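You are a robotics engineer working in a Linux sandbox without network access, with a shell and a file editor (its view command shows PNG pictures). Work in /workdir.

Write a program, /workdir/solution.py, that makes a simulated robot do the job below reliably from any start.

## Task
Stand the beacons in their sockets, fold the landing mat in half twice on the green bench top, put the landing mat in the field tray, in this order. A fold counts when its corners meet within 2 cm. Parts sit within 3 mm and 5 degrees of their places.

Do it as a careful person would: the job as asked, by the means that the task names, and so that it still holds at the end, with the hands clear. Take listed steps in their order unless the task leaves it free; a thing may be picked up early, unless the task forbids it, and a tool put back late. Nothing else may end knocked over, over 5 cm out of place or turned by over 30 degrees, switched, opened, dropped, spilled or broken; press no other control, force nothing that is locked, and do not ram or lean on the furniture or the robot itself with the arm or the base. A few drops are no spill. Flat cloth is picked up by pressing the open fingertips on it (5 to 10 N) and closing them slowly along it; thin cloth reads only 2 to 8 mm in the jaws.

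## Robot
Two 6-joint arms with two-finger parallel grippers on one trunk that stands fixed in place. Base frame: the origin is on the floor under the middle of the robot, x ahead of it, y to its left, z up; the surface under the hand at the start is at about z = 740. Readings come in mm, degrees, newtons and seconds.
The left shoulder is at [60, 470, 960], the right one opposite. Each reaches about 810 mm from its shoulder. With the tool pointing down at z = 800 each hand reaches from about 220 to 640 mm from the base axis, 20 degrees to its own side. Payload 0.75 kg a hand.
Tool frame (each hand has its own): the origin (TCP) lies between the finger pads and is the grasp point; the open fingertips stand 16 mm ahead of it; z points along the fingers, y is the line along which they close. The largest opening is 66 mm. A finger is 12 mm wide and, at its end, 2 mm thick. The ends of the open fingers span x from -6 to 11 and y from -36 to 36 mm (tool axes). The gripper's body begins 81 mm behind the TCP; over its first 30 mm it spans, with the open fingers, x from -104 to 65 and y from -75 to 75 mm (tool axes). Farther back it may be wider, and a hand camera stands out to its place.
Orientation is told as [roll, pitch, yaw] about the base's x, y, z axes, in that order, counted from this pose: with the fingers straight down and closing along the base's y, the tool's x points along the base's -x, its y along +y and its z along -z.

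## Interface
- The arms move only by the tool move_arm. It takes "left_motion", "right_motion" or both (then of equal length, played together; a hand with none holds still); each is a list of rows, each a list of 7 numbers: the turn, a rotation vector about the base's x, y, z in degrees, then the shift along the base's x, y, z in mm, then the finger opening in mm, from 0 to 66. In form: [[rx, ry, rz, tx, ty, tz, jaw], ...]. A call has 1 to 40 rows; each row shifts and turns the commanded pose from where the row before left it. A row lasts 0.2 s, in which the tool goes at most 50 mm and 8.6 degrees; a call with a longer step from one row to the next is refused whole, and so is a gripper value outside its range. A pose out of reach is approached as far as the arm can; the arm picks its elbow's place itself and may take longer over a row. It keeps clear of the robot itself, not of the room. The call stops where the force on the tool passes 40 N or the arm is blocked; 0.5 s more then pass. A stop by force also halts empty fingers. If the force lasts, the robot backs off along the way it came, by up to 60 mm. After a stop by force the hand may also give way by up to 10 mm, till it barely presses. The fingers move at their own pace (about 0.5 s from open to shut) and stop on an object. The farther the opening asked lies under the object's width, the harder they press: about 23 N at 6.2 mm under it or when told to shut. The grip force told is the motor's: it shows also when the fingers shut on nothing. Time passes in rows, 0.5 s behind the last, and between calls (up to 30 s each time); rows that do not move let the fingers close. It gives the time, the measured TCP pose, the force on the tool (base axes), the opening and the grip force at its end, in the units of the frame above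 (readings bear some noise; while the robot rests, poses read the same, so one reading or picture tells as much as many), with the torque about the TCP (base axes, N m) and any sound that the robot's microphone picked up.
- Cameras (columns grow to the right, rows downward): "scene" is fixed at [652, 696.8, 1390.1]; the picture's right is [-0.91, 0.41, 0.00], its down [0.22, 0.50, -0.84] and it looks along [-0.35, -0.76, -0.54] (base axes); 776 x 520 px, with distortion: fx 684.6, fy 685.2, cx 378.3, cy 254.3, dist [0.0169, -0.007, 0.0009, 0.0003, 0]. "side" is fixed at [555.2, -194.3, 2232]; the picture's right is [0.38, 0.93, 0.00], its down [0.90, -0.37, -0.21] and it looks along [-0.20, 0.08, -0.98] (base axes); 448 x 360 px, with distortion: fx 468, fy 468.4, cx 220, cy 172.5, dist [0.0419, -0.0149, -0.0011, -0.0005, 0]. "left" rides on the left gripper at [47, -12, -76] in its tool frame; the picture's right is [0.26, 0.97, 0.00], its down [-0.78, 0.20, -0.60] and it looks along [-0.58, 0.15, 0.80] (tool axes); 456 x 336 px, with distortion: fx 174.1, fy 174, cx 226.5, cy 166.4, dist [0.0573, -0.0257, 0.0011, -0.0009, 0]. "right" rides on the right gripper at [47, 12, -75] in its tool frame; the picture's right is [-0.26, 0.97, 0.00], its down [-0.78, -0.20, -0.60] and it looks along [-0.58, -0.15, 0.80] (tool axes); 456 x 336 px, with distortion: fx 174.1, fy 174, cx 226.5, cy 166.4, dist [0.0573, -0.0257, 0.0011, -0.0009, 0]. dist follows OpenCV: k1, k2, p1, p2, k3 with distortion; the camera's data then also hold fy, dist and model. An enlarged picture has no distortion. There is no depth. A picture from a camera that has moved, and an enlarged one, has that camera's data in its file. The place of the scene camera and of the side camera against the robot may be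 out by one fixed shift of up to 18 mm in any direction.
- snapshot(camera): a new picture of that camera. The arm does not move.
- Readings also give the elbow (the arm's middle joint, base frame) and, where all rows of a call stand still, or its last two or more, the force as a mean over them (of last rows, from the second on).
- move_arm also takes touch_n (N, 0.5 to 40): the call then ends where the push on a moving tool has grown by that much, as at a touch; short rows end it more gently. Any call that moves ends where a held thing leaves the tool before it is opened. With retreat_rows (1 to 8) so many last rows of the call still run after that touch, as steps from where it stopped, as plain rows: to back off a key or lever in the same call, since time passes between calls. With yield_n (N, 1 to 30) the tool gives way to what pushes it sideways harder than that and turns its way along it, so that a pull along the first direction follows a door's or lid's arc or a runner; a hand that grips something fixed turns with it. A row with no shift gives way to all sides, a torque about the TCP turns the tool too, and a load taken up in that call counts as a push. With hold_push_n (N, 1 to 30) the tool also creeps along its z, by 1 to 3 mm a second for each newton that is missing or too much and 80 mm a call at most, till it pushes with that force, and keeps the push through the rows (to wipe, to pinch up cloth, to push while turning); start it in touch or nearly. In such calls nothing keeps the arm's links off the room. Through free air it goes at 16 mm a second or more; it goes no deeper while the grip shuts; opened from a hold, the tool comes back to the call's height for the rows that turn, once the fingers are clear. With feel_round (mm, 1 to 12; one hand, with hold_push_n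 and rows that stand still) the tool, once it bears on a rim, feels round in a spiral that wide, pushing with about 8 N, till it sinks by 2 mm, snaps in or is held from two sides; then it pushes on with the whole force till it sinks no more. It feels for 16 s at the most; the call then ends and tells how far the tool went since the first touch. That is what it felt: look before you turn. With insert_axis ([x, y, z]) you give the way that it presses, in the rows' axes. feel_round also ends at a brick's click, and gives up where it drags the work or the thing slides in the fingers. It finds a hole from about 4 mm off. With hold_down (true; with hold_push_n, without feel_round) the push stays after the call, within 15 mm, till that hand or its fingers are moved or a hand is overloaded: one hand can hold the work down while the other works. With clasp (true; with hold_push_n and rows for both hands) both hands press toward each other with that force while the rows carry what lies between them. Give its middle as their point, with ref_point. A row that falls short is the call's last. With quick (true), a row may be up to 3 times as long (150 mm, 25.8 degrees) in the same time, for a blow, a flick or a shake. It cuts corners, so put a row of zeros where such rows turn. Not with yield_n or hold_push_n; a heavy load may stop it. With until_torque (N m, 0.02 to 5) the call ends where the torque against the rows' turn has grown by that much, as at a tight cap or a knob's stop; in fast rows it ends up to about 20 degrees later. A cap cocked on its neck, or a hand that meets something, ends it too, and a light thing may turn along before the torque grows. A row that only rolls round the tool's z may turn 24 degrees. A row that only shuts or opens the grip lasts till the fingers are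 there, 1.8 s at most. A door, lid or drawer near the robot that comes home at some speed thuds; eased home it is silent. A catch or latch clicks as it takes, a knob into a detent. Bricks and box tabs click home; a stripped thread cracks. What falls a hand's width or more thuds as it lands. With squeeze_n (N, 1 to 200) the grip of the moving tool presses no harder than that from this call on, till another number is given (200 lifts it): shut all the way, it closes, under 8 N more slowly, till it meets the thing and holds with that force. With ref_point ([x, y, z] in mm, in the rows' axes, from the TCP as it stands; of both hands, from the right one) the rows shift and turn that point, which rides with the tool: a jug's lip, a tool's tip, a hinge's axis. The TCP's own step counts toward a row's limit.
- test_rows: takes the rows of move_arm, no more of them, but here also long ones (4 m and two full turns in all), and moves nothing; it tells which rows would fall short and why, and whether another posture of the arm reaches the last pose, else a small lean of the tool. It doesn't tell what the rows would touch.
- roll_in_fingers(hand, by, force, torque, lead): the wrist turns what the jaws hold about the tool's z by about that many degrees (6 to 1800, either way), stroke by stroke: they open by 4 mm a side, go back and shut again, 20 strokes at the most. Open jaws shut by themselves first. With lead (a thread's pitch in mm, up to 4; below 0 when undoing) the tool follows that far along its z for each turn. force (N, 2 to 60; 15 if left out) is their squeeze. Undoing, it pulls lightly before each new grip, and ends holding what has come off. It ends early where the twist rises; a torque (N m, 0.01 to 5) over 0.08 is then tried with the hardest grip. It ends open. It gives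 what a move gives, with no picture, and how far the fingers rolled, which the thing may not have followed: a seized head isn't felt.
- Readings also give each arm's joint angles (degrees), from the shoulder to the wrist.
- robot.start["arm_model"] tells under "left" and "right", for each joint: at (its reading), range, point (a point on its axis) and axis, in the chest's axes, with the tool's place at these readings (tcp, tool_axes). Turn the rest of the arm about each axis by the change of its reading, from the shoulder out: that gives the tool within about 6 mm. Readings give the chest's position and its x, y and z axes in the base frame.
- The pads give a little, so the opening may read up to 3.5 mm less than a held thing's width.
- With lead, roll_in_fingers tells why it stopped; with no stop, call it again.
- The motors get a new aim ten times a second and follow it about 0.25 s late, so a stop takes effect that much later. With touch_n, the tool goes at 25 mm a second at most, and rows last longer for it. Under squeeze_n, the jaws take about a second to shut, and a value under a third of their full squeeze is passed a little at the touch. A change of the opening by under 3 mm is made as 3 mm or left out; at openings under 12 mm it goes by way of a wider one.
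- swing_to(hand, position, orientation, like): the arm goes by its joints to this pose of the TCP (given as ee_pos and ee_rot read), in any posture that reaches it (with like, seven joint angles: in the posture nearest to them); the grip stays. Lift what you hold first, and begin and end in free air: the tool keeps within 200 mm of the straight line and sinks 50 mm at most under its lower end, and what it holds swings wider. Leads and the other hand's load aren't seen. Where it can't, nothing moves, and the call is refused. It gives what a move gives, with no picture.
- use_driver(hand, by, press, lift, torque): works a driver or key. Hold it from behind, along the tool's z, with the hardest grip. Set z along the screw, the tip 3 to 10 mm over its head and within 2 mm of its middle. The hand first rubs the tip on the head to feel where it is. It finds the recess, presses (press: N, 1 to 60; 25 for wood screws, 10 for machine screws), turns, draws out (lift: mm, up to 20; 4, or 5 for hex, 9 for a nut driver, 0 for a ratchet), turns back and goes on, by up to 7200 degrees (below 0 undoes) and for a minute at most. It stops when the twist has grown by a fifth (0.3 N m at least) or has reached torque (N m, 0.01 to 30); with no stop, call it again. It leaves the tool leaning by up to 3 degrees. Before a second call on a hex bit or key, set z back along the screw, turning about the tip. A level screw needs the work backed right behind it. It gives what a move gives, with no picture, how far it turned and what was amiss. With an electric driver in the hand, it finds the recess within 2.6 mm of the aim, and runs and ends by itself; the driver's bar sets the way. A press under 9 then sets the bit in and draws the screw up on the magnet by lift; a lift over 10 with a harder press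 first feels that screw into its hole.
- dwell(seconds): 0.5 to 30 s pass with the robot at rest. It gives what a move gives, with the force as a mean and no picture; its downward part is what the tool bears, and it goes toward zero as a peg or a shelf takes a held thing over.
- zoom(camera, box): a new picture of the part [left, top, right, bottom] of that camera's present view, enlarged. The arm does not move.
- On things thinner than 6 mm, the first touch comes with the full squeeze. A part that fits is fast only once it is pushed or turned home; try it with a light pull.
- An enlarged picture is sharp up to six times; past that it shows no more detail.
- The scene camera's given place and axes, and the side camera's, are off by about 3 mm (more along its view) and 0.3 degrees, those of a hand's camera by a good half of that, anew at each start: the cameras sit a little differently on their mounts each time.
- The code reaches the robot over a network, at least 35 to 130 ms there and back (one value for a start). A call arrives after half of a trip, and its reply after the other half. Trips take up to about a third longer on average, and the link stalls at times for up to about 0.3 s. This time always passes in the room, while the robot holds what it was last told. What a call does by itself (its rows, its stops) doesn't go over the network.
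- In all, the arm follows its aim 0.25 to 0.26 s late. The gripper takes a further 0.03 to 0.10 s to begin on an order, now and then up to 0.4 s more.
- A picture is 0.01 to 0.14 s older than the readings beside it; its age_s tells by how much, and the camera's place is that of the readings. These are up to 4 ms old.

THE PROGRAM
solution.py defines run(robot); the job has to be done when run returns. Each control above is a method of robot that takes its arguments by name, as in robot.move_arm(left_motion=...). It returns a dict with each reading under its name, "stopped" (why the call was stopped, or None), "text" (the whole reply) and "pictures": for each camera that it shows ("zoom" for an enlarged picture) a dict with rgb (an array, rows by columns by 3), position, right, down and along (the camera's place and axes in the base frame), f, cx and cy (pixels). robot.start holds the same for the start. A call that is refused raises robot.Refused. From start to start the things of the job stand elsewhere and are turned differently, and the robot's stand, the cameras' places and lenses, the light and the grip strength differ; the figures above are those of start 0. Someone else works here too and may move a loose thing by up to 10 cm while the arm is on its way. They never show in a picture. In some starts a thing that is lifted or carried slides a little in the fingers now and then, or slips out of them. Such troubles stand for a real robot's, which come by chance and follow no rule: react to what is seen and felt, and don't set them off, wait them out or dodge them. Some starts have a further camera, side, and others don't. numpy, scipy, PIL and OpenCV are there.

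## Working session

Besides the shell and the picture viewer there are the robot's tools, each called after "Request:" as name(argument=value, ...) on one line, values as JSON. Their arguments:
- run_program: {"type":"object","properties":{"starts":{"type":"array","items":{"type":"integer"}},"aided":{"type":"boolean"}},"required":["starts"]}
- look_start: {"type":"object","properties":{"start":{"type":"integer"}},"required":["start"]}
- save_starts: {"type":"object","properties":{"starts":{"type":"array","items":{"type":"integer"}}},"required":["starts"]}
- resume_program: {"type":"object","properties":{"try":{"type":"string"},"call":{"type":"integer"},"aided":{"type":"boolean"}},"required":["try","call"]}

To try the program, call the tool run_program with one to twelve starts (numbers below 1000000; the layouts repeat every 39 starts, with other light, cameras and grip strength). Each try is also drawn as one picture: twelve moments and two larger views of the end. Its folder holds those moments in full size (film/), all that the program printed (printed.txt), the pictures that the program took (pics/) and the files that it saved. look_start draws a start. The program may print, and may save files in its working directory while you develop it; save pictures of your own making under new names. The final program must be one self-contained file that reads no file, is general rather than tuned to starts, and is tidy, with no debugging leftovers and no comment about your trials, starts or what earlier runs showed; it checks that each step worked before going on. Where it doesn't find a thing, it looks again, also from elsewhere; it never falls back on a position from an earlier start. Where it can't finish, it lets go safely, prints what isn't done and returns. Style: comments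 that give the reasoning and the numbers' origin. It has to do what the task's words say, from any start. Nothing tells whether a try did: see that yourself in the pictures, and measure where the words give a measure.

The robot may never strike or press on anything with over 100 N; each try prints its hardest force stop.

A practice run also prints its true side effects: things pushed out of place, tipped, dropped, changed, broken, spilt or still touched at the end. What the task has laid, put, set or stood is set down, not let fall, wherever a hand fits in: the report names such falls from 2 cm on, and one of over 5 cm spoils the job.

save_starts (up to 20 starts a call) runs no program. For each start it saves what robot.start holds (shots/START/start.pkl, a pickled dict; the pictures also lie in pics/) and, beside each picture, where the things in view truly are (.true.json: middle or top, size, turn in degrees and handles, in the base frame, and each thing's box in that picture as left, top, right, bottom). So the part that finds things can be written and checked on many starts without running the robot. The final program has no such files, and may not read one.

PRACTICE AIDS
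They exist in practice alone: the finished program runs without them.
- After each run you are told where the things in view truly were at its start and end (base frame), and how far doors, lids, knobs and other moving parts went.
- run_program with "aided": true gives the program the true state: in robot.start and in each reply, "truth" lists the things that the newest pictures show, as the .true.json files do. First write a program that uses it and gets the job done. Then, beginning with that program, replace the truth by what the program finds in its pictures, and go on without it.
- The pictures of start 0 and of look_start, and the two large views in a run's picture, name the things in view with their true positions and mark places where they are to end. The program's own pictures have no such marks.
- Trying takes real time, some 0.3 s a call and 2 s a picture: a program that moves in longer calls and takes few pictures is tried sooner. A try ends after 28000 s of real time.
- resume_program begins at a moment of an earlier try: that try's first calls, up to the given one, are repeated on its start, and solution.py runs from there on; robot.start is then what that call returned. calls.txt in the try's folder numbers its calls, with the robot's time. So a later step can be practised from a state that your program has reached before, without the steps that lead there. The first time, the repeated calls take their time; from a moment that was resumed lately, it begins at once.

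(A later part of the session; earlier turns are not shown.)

```bash
cd /workdir && ls src dev && wc -l src/*.py
```

```text
dev:
after.py
base0.py
c0.py
c1.py
cam.py
camerr.py
col.py
dec.py
e1.py
e10.py
e11.py
e12.py
e13.py
e14.py
e15.py
e16.py
e17.py
e18.py
e19.py
e2.py
e20.py
e21.py
e22.py
e23.py
e24.py
e25.py
e26.py
e27.py
e3.py
e4.py
e5.py
e6.py
e7.py
e8.py
e9.py
f2.py
g1.py
h.py
ir.py
kin.py
kv.py
last.sh
lib.py
m.py
mock.py
mont.py
old_55_iron.py
old_60.py
old_60_027.py
old_60_028.py
old_60_029.py
old_60_030.py
old_60_035.py
old_60_036.py
old_60_037.py
old_60_038.py
old_60_midlift.py
p1.py
pio.py
reg.py
search.py
study.py
summ.py
t_b.py
t_kit.py
t_ly.py
t_ly2.py
t_mat.py
t_tray.py
tidy0.py
vis0.py
wb.py

src:
05_dev.py
10_geometry.py
20_vision.py
22_kit.py
25_mat.py
30_rig.py
35_room.py
40_beacons.py
50_pinch.py
60_fold.py
   79 src/05_dev.py
  156 src/10_geometry.py
  252 src/20_vision.py
  196 src/22_kit.py
   64 src/25_mat.py
  183 src/30_rig.py
   86 src/35_room.py
  257 src/40_beacons.py
  162 src/50_pinch.py
  266 src/60_fold.py
 1701 total
```

```bash
cd /workdir && cat src/60_fold.py
```

```text
# ---------------------------------------------------------------- steps 2 and 3: the mat

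OPEN_EDGE = 318.0      # x of the strip's open edge: a hand that leans there clears the robot's stand
MIDLINE = 60.0         # y of the strip's middle: both hands can reach its right end


def on_outline(mat, point, outward):
    """Where the line from a point leaves the mat."""
    d = mat.outline - point
    return point + np.max(d[np.abs(d @ left_of(outward)) < 3] @ outward) * outward


class Folding:
    """Spreads the mat, folds it twice and takes it to the tray. The mat lies rumpled, with a
    corner turned over, so it is first hung up by its near edge and laid down flat."""

    def __init__(self, rig, room):
        self.rig, self.room = rig, room
        self.pincher = Pincher(rig, room)

    def look(self, *region):
        self.rig.park()
        mat = self.room.look_at_mat(*region)
        if mat.outline is None:
            raise Trouble("the mat was not found")
        return mat

    def move(self, poses, **options):
        """Carry the mat through a list of poses of both hands."""
        self.rig.follow({side: [pose[side] for pose in poses] for side in poses[0]}, again=2, **options)
        self.check(poses[0])

    def check(self, sides):
        if any(self.rig.opening(side) < CLOTH for side in sides):
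            raise Trouble("the mat slipped out of the fingers")

    # ---- spreading

    @staticmethod
    def near_holds(mat):
        corners = sorted(sorted(mat.corners(), key=lambda c: c.tip[0])[:2], key=lambda c: -c.tip[1])
        return {side: Hold(c.tip, way(heading_of(c.inward) - 45 * OUTWARD[side]),
                           way(heading_of(c.inward) + 45 * OUTWARD[side]), jaws={'left': 54.0, 'right': 44.0}[side], outside={'left': 4.0, 'right': -6.0}[side]).within_reach(side)
                for side, c in zip(SIDES, corners)}

    def draw_clear(self, mat, holds, lack):
        """Draw the mat away from the robot's stand by a fingertip on its far side; pushing it
        would crease it."""
        rig = self.rig
        far = sorted(sorted(mat.corners(), key=lambda c: c.tip[0])[2:], key=lambda c: -c.tip[1])
        point = far[0].tip + 85 * unit(far[1].tip - far[0].tip) + 26 * unit(holds["left"].tip - far[0].tip)
        pull = unit(sum(max(lack[side], 0) * unit(point - holds[side].tip) for side in SIDES))
        pull = at_height(pull * (max(lack.values()) + 22) / pull[0], 0)
        point = at_height(point, BENCH + 1)
        pose = tips_at(point, reaching("left", point + pull, tool_axes(heading_of(point - SHOULDER["left"]))).R)
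        rig.go({"left": pose.shifted(100 * UP)}, step=48.0, jaws={"left": 14})
        rig.hand_view("left", self.room.marks)
        for height in (45, 16):
            rig.go({"left": pose.shifted(height * UP)})
        rig.hold_still(["left"], 10, hold_push_n=4, insert_axis=DOWN)
        rig.go({"left": rig.pose("left").shifted(pull)}, step=10.0, hold_push_n=4, insert_axis=DOWN)
        rig.rise(["left"], 80, 30.0)
        say('PREDRAG', rnd(list(lack.values())), rnd(point), rnd(pull))  #DEV

    def take_near_edge(self):
        for _ in range(4):
            mat = self.look()
            holds = self.near_holds(mat)
            lack = {side: 9 - stand_clearance(hold.pose()) for side, hold in holds.items()}
            if max(lack.values()) < 0:
                return self.pincher.take(holds)
            self.draw_clear(mat, holds, lack)
        raise Trouble("the mat lies too close to the robot")

    @staticmethod
    def abreast(span, y, x, height):
        """Both hands side by side, `span` apart, as they hold the mat's full width."""
        return {side: reaching(side, np.array([x, y + out * span / 2, BENCH + height]), tool_axes(-90 * out))
                for side, out in OUTWARD.items()}

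    def carry(self, span, y, points, step):
        self.move([self.abreast(span, y, *point) for point in points], step=step)

    def spread(self, span):
        """Hang the mat up, far out, and draw it toward the robot so that it lands edge first."""
        rig = self.rig
        self.move([{side: rig.pose(side).shifted([30, 0, 130]) for side in SIDES}], step=30.0)
        self.move([self.abreast(span - 20, 60, 420, 290), self.abreast(span - 10, 10, 490, 365), self.abreast(span, 10, 590, 355)], step=30.0)
        rig.hold_still(SIDES, 5)
        self.carry(span, 10, ((487, 275), (390, 210), (290, 125)), 25.0)

    # ---- folding

    def let_go(self, jaws):
        self.rig.set_jaws(dict.fromkeys(SIDES, jaws))
        self.rig.rise(SIDES, 90, 20.0)

    def fold_once(self):
        rig = self.rig
        holds = self.take_near_edge()
        span = MAT - sum(hold.inset for hold in holds.values()) - 3
        self.spread(span)
        dev_state(rig, 'LAID')  #DEV
        self.move([self.abreast(span, 10, 255, 240), self.abreast(span, 30, 235, 345), self.abreast(span, MIDLINE, 228, 340)], step=20.0)
        rig.hold_still(SIDES, 7)
        dev_state(rig, 'HANG1')  #DEV
        self.carry(span, MIDLINE, ((331, 260), (428, 195), (505, 135), (OPEN_EDGE + 249, 118)), 25.0)
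        dev_state(rig, 'HALF', (230, -160), (420, 280))  #DEV
        targets = {side: np.array([OPEN_EDGE, MIDLINE + out * (MAT / 2 - 5)]) for side, out in OUTWARD.items()}
        tabs = {side: hold.inset for side, hold in holds.items()}
        half = (MAT - holds["left"].bite) / 2

        def over(back, height):
            edge = targets["left"] - targets["right"]
            along, extra = unit(edge), max(0.0, norm(edge) - sum(tabs.values()) - span - 3) / 2
            return {side: reaching(side, at_height(targets[side] - out * (tabs[side] + extra) * along - back * left_of(along), BENCH + height),
                                   tool_axes(heading_of(-out * along))) for side, out in OUTWARD.items()}

        def arc(angle):
            forward, height = (half - 14) * way(angle)
            return half - forward, height

        for points, radius in (((arc(100), arc(80)), 80), ((arc(50),), 45), (((40, 58),), 22)):
            self.move([over(*point) for point in points], step=22.0)
            for side, out in OUTWARD.items():
                tip = corner_near(rig.hand_view(side)[0], targets[side], np.array([-1.0, out]), radius)
                targets[side] = targets[side] if tip is None else tip
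                say('AIM', side, tip is not None, rnd(targets[side]), 'nearest true', rnd(min(own()[:, :2] - targets[side], key=norm)))  #DEV
        self.move([over(12, 30)], step=18.0)
        self.move([over(6, 13)])
        rig.settle(over(6, 8), within=2.5, degrees=2, tries=2)
        dev_state(rig, 'BEFORE', hands=['right'])  #DEV
        self.let_go(12)

    def fold_again(self, strip):
        rig = self.rig
        corners = sorted((c.tip for c in strip.corners()), key=lambda p: p[1])
        (pair, crease), far_end = sorted(corners[:2], key=lambda p: p[0]), corners[2:]
        lengthwise = unit(sum(far_end) - crease - pair)
        across = -left_of(lengthwise)
        if DEV['far'] == 'end':
            hold, lag = Hold(crease, across, lengthwise, -15.0, jaws=48.0, outside=3.0), 36.0
        else:
            hold, lag = Hold(crease, lengthwise, -across, 11.0, jaws=32.0, tilt=0.0, outside=6.0), 0.0
        hold = hold.within_reach("right")
        rig.go({"left": tips_at(at_height(pair + 190 * lengthwise, BENCH + 150), tool_axes(-15, 20)), "right": hold.pose(130)}, step=48.0, jaws={"left": 60.0})
        rig.hand_view("left", self.room.marks)
        rig.go({"left": rig.pose("left").shifted([0, 50, 60])})
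        say('F2 holds', rnd([pair, crease]), hold.lean, 'true', rnd(own()[1:3]))  #DEV
        hold = self.pincher.take({"right": hold}, level=DEV['far'] == 'end')["right"]
        dev_state(rig, 'EASED', pair - [50, 60], pair + [170, 140], hands=['left']); say('  rel', rnd(own()[1:3] + [0, 0, 740] - rig.tips('right')))  #DEV
        start = rig.tips("right")[:2]
        for height in (50, 90, 140, 190):
            if height <= DEV['high']:
                point = at_height(start + (height - 38) * lengthwise - 0.05 * height * across, BENCH + height)
                self.move([{"right": reaching("right", point, tool_axes(heading_of(hold.along)), True)}], step=15.0)
                dev_state(rig, 'UP%d' % height, pair - [50, 20], pair + [170, 200], hands=['left']); say('  rel', rnd(own()[1:3] + [0, 0, 740] - rig.tips('right')))  #DEV

        def grasp(lean, back=0.0):
            corner = own()[1:3].mean(0) + BENCH * UP
            R = tool_axes(0, lean)
            edge = unit(rig.tips("right") - corner)
            point = corner + 16 * edge + 13 * unit(R[:, 2] - R[:, 2] @ edge * edge)
            return reaching("left", point, R, True).shifted(-back * R[:, 2])

        def margin(lean):
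            return min(*(gap_between(grasp(lean, back), rig.pose("right")) - 14 for back in (0, 60)), stand_clearance(grasp(lean, 60)), 5)

        lean = max(range(12, 45, 4), key=margin)
        say('  lean', lean, 'margin', rnd(margin(lean)), 'spare', rnd(reach_to_spare('left', grasp(lean))))  #DEV
        rig.follow({"left": [grasp(lean, 70).shifted([0, 60, 10]), grasp(lean, 70)]}, step=30.0)
        dev_state(rig, 'OVER70', hands=['left'])  #DEV
        rig.go({"left": grasp(lean, 35)}, step=20.0)
        dev_state(rig, 'OVER35', hands=['left'])  #DEV
        goal = {"left": grasp(lean)}
        rig.go(goal, step=12.0)
        rig.settle(goal, within=3, degrees=3, tries=2)
        dev_state(rig, 'ASTRIDE', pair - [50, 20], pair + [170, 200], hands=['left']); say('  tool', rnd((own()[1:3] + [0, 0, 740] - rig.tips('left')) @ rig.pose('left').R))  #DEV
        rig.play({"left": [(np.zeros(3), np.zeros(3), jaw) for jaw in (48, 36, 24, 12, 0, 0)]})
        dev_state(rig, 'GRASPED', pair - [50, 20], pair + [170, 200], hands=['left']); say('  jaws', rig.opening('left'), 'tool', rnd((own()[1:3] + [0, 0, 740] - rig.tips('left')) @ rig.pose('left').R))  #DEV
        self.check(SIDES)
        edge = norm(crease - pair) - (15 if DEV['far'] == 'end' else 26)
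        width = np.sqrt((edge - 16) ** 2 - lag ** 2)

        def both(point, height, behind=0.0):
            points = {"left": point, "right": point + width * across + behind * lengthwise}
            axes = {"left": tool_axes(heading_of(across), max(lean, 30)), "right": tool_axes(heading_of(hold.along))}
            return {side: reaching(side, at_height(points[side], BENCH + height), axes[side], True) for side in SIDES}

        drawn = pair + 15 * across - (pair[1] + 170) * lengthwise
        self.move([both((rig.tips("left")[:2] + drawn) / 2, 150, lag), both(drawn, 165, lag)], step=20.0)
        dev_state(rig, 'DRAWN', drawn - [60, 40], drawn + [200, 320], hands=['left']); say('  tool', rnd((own()[1:3] + [0, 0, 740] - rig.tips('left')) @ rig.pose('left').R))  #DEV
        width = edge - 16
        target = own()[[0, 3], :2].mean(0)
        tab = 15.0

        def over(back, height, behind=0.0):
            return both(target + tab * across - back * lengthwise, height, behind)

        self.move([over(190, 158, lag / 2), over(140, 152, lag / 3), over(70, 112)], step=22.0)
        dev_state(rig, 'ARC', hands=['left'])  #DEV
        target = own()[[0, 3], :2].mean(0)
        self.move([over(34, 62), over(18, 40)], step=18.0)
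        low = {"left": over(14, 30)["left"], "right": over(14, DEV['drop'], 4.0)["right"]}
        rig.settle(low, within=4, degrees=3, tries=2)
        dev_state(rig, 'LOW', hands=['left', 'right']); say('  off', rnd([rig.pose(s).p - low[s].p for s in SIDES]))  #DEV
        rig.set_jaws({"right": 16})
        rig.rise(["right"], 80, 20.0)
        rig.go({"right": Pose(np.array([400.0, -330.0, 950.0]), tool_axes(0))}, step=48.0)
        R = turn(-DEV['pitch'] * at_height(across, 0)) @ tool_axes(heading_of(across), 16)
        self.move([{"left": tips_at(at_height(target + tab * across - 14 * lengthwise, BENCH + 28), R)}], step=18.0)
        dev_state(rig, 'UPRIGHT', target - [60, 200], target + [200, 60], hands=['left']); say('  rel', rnd(own()[1:3] + [0, 0, 740] - rig.tips('left')))  #DEV
        target, tab = own()[[0, 3], :2].mean(0), np.clip((rig.tips("left")[:2] - own()[1:3, :2].mean(0)) @ across, -10, 30)
        place = {"left": tips_at(at_height(target + tab * across - 7 * lengthwise, BENCH + 11), R)}
        self.move([place])
        rig.settle(place, within=2.5, degrees=3, tries=2)
        dev_state(rig, 'PLACED', hands=['left']); say('  rel', rnd(own() + [0, 0, 740] - rig.tips('left')))  #DEV
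        rig.set_jaws({"left": 12})
        rig.go({"left": rig.pose("left").shifted(-45 * R[:, 2])}, step=12.0)
        rig.rise(["left"], 90, 20.0)

    def squeeze(self, tip, inward, jaws, floor=BENCH, sides=SIDES):
        """With the outer finger on a corner that stands out, shut the fingers."""
        rig = self.rig
        options = [(side, Hold(tip + jaws / 2 * inward, sense * left_of(inward), inward, 0.0, jaws=jaws, tilt=0.0, floor=floor, on_edge=False).within_reach(side))
                   for side in sides for sense in (1, -1) if sense * left_of(inward) @ unit(tip - SHOULDER[side][:2]) > -0.3]
        side, hold = min(options, key=lambda o: abs(o[1].lean) + 20 * max(0, 18 - reach_to_spare(o[0], o[1].pose())))
        self.pincher.press(self.pincher.come_down({side: hold}))
        brief(rig, 'DOWN %s %s %.0f off %s tilt %.1f T %.2f' % (side, rnd(inward, 2), jaws, rnd(rig.tips(side)[:2] - hold.edge), np.degrees(np.arcsin(rig.pose(side).R[:, 2] @ at_height(inward, 0))), np.array(rig.readings[side + "_torque"]) @ hold.axis), side)  #DEV
        rig.play({side: [(np.zeros(3), np.zeros(3), jaw) for jaw in (*np.arange(jaws - 4, 13, -4), 0, 0)]},
                 hold_push_n=PUSH, insert_axis=DOWN)
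        brief(rig, 'SHUT %.1f' % rig.opening(side), side)  #DEV
        rig.rise([side], floor - BENCH + 9, 10.0)
        rig.set_jaws({side: 14})
        rig.rise([side], 70, 20.0)
        self.room.forget_mat()

    # ---- into the tray

    def stow(self, packet):
        """Taken by its last crease, the packet trails with its layers in place."""
        rig, room = self.rig, self.room
        corners = sorted((c.tip for c in packet.corners()), key=lambda p: p[1])
        near, far = sorted(corners[:2], key=lambda p: p[0])
        along = way(np.clip(heading_of(far - near), -25, 25))
        inward = left_of(along)
        depth = (np.mean(corners[2:], 0) - (near + far) / 2) @ inward
        room.look_at_tray()
        self.pincher.take({"right": Hold((near + far) / 2, along, inward, 0.0, jaws=DEV['stow'], tilt=3.5 * (DEV['stow'] > 50), outside=6.0).within_reach("right")}, level=DEV['stow'] > 50)
        tray, start = room.tray, rig.tips("right")[:2] - room.tray.middle
        start = np.array([start @ tray.ahead, start @ left_of(tray.ahead)])
        end = np.array([12.0, -(depth / 2 + 12)])

        def at(left, height):
            ahead = np.interp(left, (end[1], start[1]), (end[0], start[0]))
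            return {"right": tips_at(at_height(tray.middle + ahead * tray.ahead + left * left_of(tray.ahead), BENCH + height),
                                     tool_axes(heading_of(tray.ahead)))}

        dev_state(rig, 'SPINE'); report('S0=')  #DEV
        rig.rise(["right"], 22)
        self.move([at(min(235, start[1] - 10), 26), at(150, 54), at(0, 54), at(end[1] + 15, 36)], step=15.0)
        rig.settle(at(end[1], 16), within=3, degrees=2)
        rig.set_jaws({"right": 20})
        rig.rise(["right"], 90, 20.0)
```

```bash
cd /workdir && cat src/30_rig.py src/50_pinch.py
```

```text
# ---------------------------------------------------------------- the robot

SIDES = ("left", "right")
OUTWARD = {"left": 1, "right": -1}
LOST = "the held thing left the tool"      # two reasons for which the robot ends a call
SHORT = "out of reach"


class Trouble(Exception):
    """A step did not work; the text says which."""


class Rig:
    """The arms and cameras. Poses given to it and taken from it are true poses in the frame of
    the main fixed camera; it keeps, for each hand, how far the readings lie from those."""

    def __init__(self, robot):
        self.robot = robot
        self.readings = robot.start
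        pictures = robot.start["pictures"]
        if "scene" not in pictures: pictures = {n: robot.snapshot(camera=n)["pictures"][n] for n in ("side", "scene")}  #DEV
        if "clock" not in robot.start: self.readings = robot.dwell(seconds=0.5)  #DEV
        self.fixed = {name: View(pictures[name]) for name in ("side", "scene") if name in pictures}
        self.fixed_fits = {}
        self.jaw = dict.fromkeys(SIDES, WIDE)
        self.error = {side: Pose(np.zeros(3), np.eye(3)) for side in SIDES}
        self.located = dict.fromkeys(SIDES, False)

    def read_pose(self, side):
        R = Rotation.from_euler("xyz", self.readings[side + "_ee_rot"], degrees=True).as_matrix() @ FINGERS_DOWN
        return Pose(np.array(self.readings[side + "_ee_pos"], float), R)

    def pose(self, side):
        read, error = self.read_pose(side), self.error[side]
        return Pose(read.p + error.p, error.R @ read.R)

    def tips(self, side):
        pose = self.pose(side)
        return pose.p + TIP * pose.R[:, 2]

    def opening(self, side):
        return self.readings[side + "_opening"]

    def play(self, rows, **options):
        """One call of move_arm with rows of (turn, shift, jaw) for each hand; returns why it ended early."""
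        motions = {side + "_motion": [[*map(float, w), *map(float, d), float(jaw)] for w, d, jaw in some]
                   for side, some in rows.items()}
        self.readings = self.robot.move_arm(**motions, **options)
        for side, some in rows.items():
            self.jaw[side] = some[-1][2]
        log_move(self, rows, options)  #DEV
        return self.readings["stopped"] or next((why for why in (LOST, SHORT) if why in self.readings["text"]), None)

    def follow(self, paths, step=40.0, jaws=None, again=0, **options):
        """Move the hands together through lists of poses, `step` mm a row at the most. Rows are
        reckoned from the measured pose, so the joints' lag does not pile up. A pose out of reach
        ends the robot's call; the path then goes on with the next one. In free air the path may
        be taken up `again` after a stop: a stretched arm's force reading jumps now and then."""
        last = {side: self.pose(side) for side in paths}
        rows, leg_of_row = {side: [] for side in paths}, []
        jaws = {**self.jaw, **(jaws or {})}
        for number, goals in enumerate(zip(*paths.values())):
            legs = {side: (turn_vector(goal.R @ last[side].R.T), goal.p - last[side].p)
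                    for side, goal in zip(paths, goals)}
            count = int(max(max(norm(w) / 8.0, norm(d) / step) for w, d in legs.values())) + 1
            for side, (w, d) in legs.items():
                rows[side] += [(w / count, d / count, jaws[side])] * count
            leg_of_row += [number] * count
            last = dict(zip(paths, goals))
        for first in range(0, len(leg_of_row), 40):
            why = self.play({side: some[first:first + 40] for side, some in rows.items()}, **options)
            if why == SHORT or why and again:
                row = re.search(r"row (\d+)", self.readings["text"])
                leg = leg_of_row[min(first + (int(row.group(1)) if row else 40), len(leg_of_row)) - 1]
                rest = {side: path[leg + (why == SHORT):] for side, path in paths.items()}
                return self.follow(rest, step, jaws, again - (why != SHORT), **options)
            if why:
                return why
        return None

    def go(self, goals, **options):
        return self.follow({side: [goal] for side, goal in goals.items()}, **options)

    def go_apart(self, goals, **options):
        """Both hands to new poses, well apart while they turn."""
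        wide = {side: np.array([0.0, 90.0 * OUTWARD[side], 0.0]) for side in SIDES}
        return self.follow({side: [self.pose(side).shifted(wide[side]), goal.shifted(wide[side]), goal]
                            for side, goal in goals.items()}, step=48.0, **options)

    def settle(self, goals, within=1.5, degrees=0.5, tries=3):
        """Joint friction leaves the tool short of its aim; repeating the rest closes in on it."""
        for _ in range(tries):
            off = {side: goal for side, goal in goals.items()
                   if norm(goal.p - self.pose(side).p) > within
                   or norm(turn_vector(goal.R @ self.pose(side).R.T)) > degrees}
            if not off or self.go(off):
                break

    def set_jaws(self, jaws, **options):
        return self.play({side: [(np.zeros(3), np.zeros(3), jaw)] for side, jaw in jaws.items()}, **options)

    def hold_still(self, sides, rows, **options):
        return self.play({side: [(np.zeros(3), np.zeros(3), self.jaw[side])] * rows for side in sides}, **options)

    def rise(self, sides, height, step=25.0):
        """Straight up until the fingertips are that high over the bench. After a press the command
        lies up to 30 mm under the tool, and a call ends when something comes off the fingers, so
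        one move may not get there."""
        goals = {side: self.pose(side).shifted((BENCH + height - self.tips(side)[2]) * UP) for side in sides}
        for _ in range(4):
            low = {side: goal for side, goal in goals.items() if self.pose(side).p[2] < goal.p[2] - 3 - height / 8}
            if not low:
                break
            self.go(low, step=step)

    def lift(self, sides, by, step=25.0):
        self.rise(sides, min(self.tips(side)[2] for side in sides) - BENCH + by, step)

    def park(self, sides=SIDES):
        """Straight up, then out beside the shoulders, where the arms hide nothing on the bench."""
        for _ in range(3):
            paths = {}
            for side in sides:
                now, out = self.pose(side), np.sign(SHOULDER[side][1])
                goal = Pose(np.array([235.0, 625.0 * out, 1050.0]), tool_axes(0))
                if norm(goal.p - now.p) > 40:
                    up = now.shifted(UP * max(0.0, 900.0 - now.p[2]))
                    via = Pose(np.array([340.0, 420.0 * out, 1030.0]), goal.R) if now.p[1] * out < 420 else goal
                    paths[side] = [up, via, goal]
            if paths:
                self.follow(paths, step=48.0)

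    def balls(self, sides=SIDES):
        return np.vstack([arm_balls(side, self.pose(side)) for side in sides])

    def fixed_view(self, name, around=None):
        """A new picture from a fixed camera, enlarged on the points `around` if given."""
        if around is None:
            reply = self.robot.snapshot(camera=name)
            view = View(reply["pictures"][name], name)
        else:
            whole = self.fixed[name]
            uv = np.clip(whole.project(around), 0, whole.size)
            half = np.clip((np.ptp(uv, axis=0) / whole.size).max(), 1 / 6, 1) * whole.size / 2
            middle = np.clip((uv.min(0) + uv.max(0)) / 2, half, whole.size - half)
            reply = self.robot.zoom(camera=name, box=[int(x) for x in (*(middle - half), *(middle + half))])
            view = View(reply["pictures"]["zoom"], name)
        log_truth(reply)  #DEV
        if name in self.fixed_fits:
            fit = self.fixed_fits[name]
            view.correct(turn(fit.turn), fit.shift, view.eye)
        view.blind = arm_shadow(view, self.balls())
        return view

    def hand_view(self, side, marks=None, load=None):
        """A new picture from a hand's camera, and the fit that places it among the marks. A good
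        fit renews the hand's error: readings are off by up to 6 degrees and, with the fixed
        camera's own shift, 20 mm; from pose to pose that changes by about 1.5 degrees and 4 mm."""
        reply = self.robot.snapshot(camera=side)
        view = View(reply["pictures"][side], side)
        log_truth(reply)  #DEV
        read, error = self.read_pose(side), self.error[side]
        shadow = finger_shadow(view, read, self.opening(side))
        view.correct(error.R, error.p, read.p)
        view.blind = shadow | arm_shadow(view, self.balls([s for s in SIDES if s != side]))
        if marks is None:
            return view, None
        if load is not None:
            view.blind |= shadow_of(view, load)
        pivot, doubt = read.p + error.p, (1.5, 4.0) if self.located[side] else (4.0, 10.0)
        fit = locate(view, marks, pivot, doubt)
        if fit.met.sum() < 0.6 * fit.in_sight.sum():     # perhaps caught on the wrong edges
            others = [locate(view, marks, pivot, doubt, first=first) for first in doubt[0] * np.r_[np.eye(3), -np.eye(3)]]
            fit = max([fit] + others, key=lambda f: f.met.sum())
        good = fit.met.sum() >= max(20, 0.3 * fit.in_sight.sum())
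        if good:
            view.correct(turn(fit.turn), fit.shift, pivot)
            self.error[side] = Pose(error.p + fit.shift, turn(fit.turn) @ error.R)
            self.located[side] = True
        log_fit(self, side + ('' if good else '_BAD'), view, marks, fit)  #DEV
        return view, fit if good else None


# ---------------------------------------------------------------- taking hold of cloth

PINCH_JAWS = 46.0      # narrower pinches only push the cloth together; wider ones crease more of it
OUTSIDE = 4.0          # the outer finger stands on the bench, this far off the edge
INSET = 13.0           # from a corner along its edge: the whole 12 mm finger stays on the cloth
CLOTH = 0.3            # held cloth reads 0.6 mm or more, empty jaws read 0
PUSH = 8.0             # the task's 5 to 10 N
INNER_BEARS = 0.17     # N m: the push on a fingertip 23 mm off the middle gives 0.2 and more


class Hold(NamedTuple):
    """A pinch across an edge of the cloth, `inset` from a corner's tip (0: no corner is near).
    The hand looks along the edge, and comes down with its outer finger lower by `tilt`."""
    tip: np.ndarray
    along: np.ndarray
    inward: np.ndarray
    inset: float = INSET
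    lean: float = 0.0
    jaws: float = PINCH_JAWS
    tilt: float = 3.5
    floor: float = BENCH
    on_edge: bool = True
    outside: float = OUTSIDE

    @property
    def edge(self):
        return self.tip + self.inset * self.along

    @property
    def bite(self):
        """The length of cloth that the pinch takes up."""
        return self.jaws - self.outside

    @property
    def axis(self):
        """Turning about this lowers the inner finger."""
        return at_height(left_of(self.inward), 0)

    def pose(self, height=0.0, more_tilt=0.0):
        middle = self.edge + self.on_edge * (self.jaws / 2 - self.outside) * self.inward
        R = turn(-(self.tilt + more_tilt) * self.axis) @ tool_axes(heading_of(self.along), self.lean)
        return tips_at(at_height(middle, self.floor + height), R)

    def within_reach(self, side):
        """The same pinch with the least lean that lets the arm get there."""
        return min((self._replace(lean=lean) for lean in range(-40, 46, 5)),
                   key=lambda hold: abs(hold.lean) + 20 * max(0, 18 - reach_to_spare(side, hold.pose())))


def corner_near(view, guess, outward, radius):
    """The point of the mat's outline near `guess` that lies farthest `outward`; None if the
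    picture doesn't show one with bench round it."""
    plan = Plan([view], guess - 150, guess + 150)
    outline = Mat(plan).outline
    if outline is None or not (norm(outline - guess) < radius).any():
        return None
    near = outline[norm(outline - guess) < radius]
    tip = near[(near @ outward).argmax()].astype(float)
    save_plan('corner', plan, [outline], [guess, tip]); say('  corner d%d' % DEV['n'], rnd(tip), 'was', rnd(guess))  #DEV
    seen = plan.at(morph(plan.known, cv2.MORPH_ERODE, 3), [tip])[0] > 0.5
    return tip if seen and norm(tip - guess) < radius - 3 else None


def edge_near(view, hold):
    """The hold, shifted so that its outer finger just misses the outermost layer."""
    plan = Plan([view], hold.edge - 110, hold.edge + 110)
    outline = Mat(plan).outline
    if outline is None or not hold.on_edge:
        return hold
    save_plan('edge', plan, [outline], [hold.edge])  #DEV
    across, along = (outline - hold.edge) @ hold.inward, (outline - hold.edge) @ hold.along
    near = (np.abs(along) < 9) & (np.abs(across) < 25) & (plan.at(morph(plan.known, cv2.MORPH_ERODE, 3), outline) > 0.5)
    if near.sum() < 8:
        return hold
    say('  edge d%d off %.1f' % (DEV['n'], np.percentile(across[near], 20)))  #DEV
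    return hold._replace(tip=hold.tip + np.percentile(across[near], 20) * hold.inward)


class Pincher:
    """Pinches edges of the mat with one hand or with both at once."""

    def __init__(self, rig, room):
        self.rig, self.room = rig, room

    def pinch(self, holds, level=True):
        rig = self.rig
        holds = self.come_down(holds)
        self.level(holds) if level else self.press(holds, 3.0)
        if DEV.get('down'): brief(rig, 'DOWN', list(holds)[-1])  #DEV
        rig.play({side: [(np.zeros(3), np.zeros(3), jaw) for jaw in (*(hold.jaws - np.arange(4, 25, 4)), 0, 0)]
                  for side, hold in holds.items()}, hold_push_n=PUSH if level else 3.0, insert_axis=DOWN)
        if DEV.get('down'): brief(rig, 'SHUT %.1f' % rig.opening(list(holds)[-1]), list(holds)[-1])  #DEV
        self.room.forget_mat()
        return holds

    def take(self, holds, level=True):
        """Pinch and ease off the bench. Returns the holds, with the insets as they came out."""
        rig, taken = self.rig, {}
        for attempt in range(3):
            wanted = self.pinch({side: hold for side, hold in holds.items() if side not in taken}, level or attempt > 0)
            insets = {side: (rig.tips(side)[:2] - hold.tip) @ hold.along for side, hold in wanted.items()}
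            weak = [side for side in wanted if rig.readings[side + "_finger_force"] < 12]
            if weak:      # the gripper stopped at the first touch
                rig.play({side: [(np.zeros(3), np.zeros(3), jaw) for jaw in (3.5, 0.0)] for side in weak})
            rig.rise(wanted, 20, 12.0)
            say('PINCH', [(s, rig.opening(s), rig.readings[s + '_finger_force'], rnd(insets[s]), rnd(rig.tips(s))) for s in wanted])  #DEV
            taken.update({side: hold._replace(inset=insets[side]) for side, hold in wanted.items()
                          if rig.opening(side) > CLOTH})
            if len(taken) == len(holds):
                return taken
            holds = {**holds, **wanted}
        raise Trouble("the mat could not be pinched")

    def come_down(self, holds):
        """Close in on the edges by the hands' own pictures. The hands only sink and untilt, since
        the joints' friction shifts a hand whenever it reverses."""
        rig, room = self.rig, self.room
        rig.rise(holds, 70)
        rig.go({side: hold.pose(80, 2) for side, hold in holds.items()}, step=48.0,
               jaws={side: hold.jaws for side, hold in holds.items()}, squeeze_n=20)
        for side, hold in holds.items():
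            view = rig.hand_view(side, room.marks)[0]
            tip = corner_near(view, hold.tip, -np.sign(hold.inset) * hold.along - hold.inward, 60) if hold.inset else None
            holds[side] = edge_near(view, hold) if tip is None else hold._replace(tip=tip)
        rig.go({side: hold.pose(45, 2) for side, hold in holds.items()})
        holds = {side: edge_near(rig.hand_view(side, room.marks)[0], hold) for side, hold in holds.items()}
        for height, tilt in ((28, 1.5), (20, 1.0), (15, 0.5), (12, 0.0)):
            rig.go({side: hold.pose(height, tilt) for side, hold in holds.items()})
        return holds

    def press(self, sides, push=PUSH):
        """The soft arm needs some 25 mm of creep to cross the gap and build up the push."""
        rig = self.rig
        for _ in range(3):
            if not rig.hold_still(sides, 13, hold_push_n=push, hold_down=True, insert_axis=DOWN):
                break

    def level(self, holds):
        """A pinch needs both fingertips down, which takes the closing line level within a degree;
        the readings don't tell it that well. So each hand lands on its outer finger and rolls
        until the torque shows that the inner one bears."""
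        rig = self.rig
        self.press(holds)
        rolls, rolled = dict.fromkeys(holds, 0.7), dict.fromkeys(holds, 0)
        for _ in range(18):
            rig.play({side: [(rolls[side] * hold.axis, np.zeros(3), hold.jaws)] + [(np.zeros(3), np.zeros(3), hold.jaws)] * 2
                      for side, hold in holds.items()}, hold_push_n=PUSH, hold_down=True, insert_axis=DOWN)
            for side, hold in holds.items():
                bears = np.array(rig.readings[side + "_torque"]) @ hold.axis < -INNER_BEARS
                DEV.setdefault('T' + side, []).append((rnd(np.degrees(np.arcsin(rig.pose(side).R[:, 2] @ at_height(hold.inward, 0))), 1), rnd(100 * np.array(rig.readings[side + "_torque"]) @ hold.axis)))  #DEV
                if rolls[side] < 0:
                    rolls[side] = 0.7
                elif rolls[side] and bears:      # at the very first step it may have borne all along
                    rolls[side] = 0.0 if rolled[side] else -3.5
                rolled[side] += 1
            if not any(rolls.values()):
                break
        for side in holds:      # the touch also tells the hand's true height
            say('  LEVEL', side, 'z', rnd(rig.tips(side)[2] - BENCH, 1), 'off', rnd((rig.tips(side)[:2] - holds[side].edge) @ holds[side].inward - holds[side].on_edge * (holds[side].jaws / 2 - holds[side].outside), 1), DEV.pop('T' + side))  #DEV
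            rig.error[side] = rig.error[side].shifted((holds[side].floor - rig.tips(side)[2]) * UP)
```

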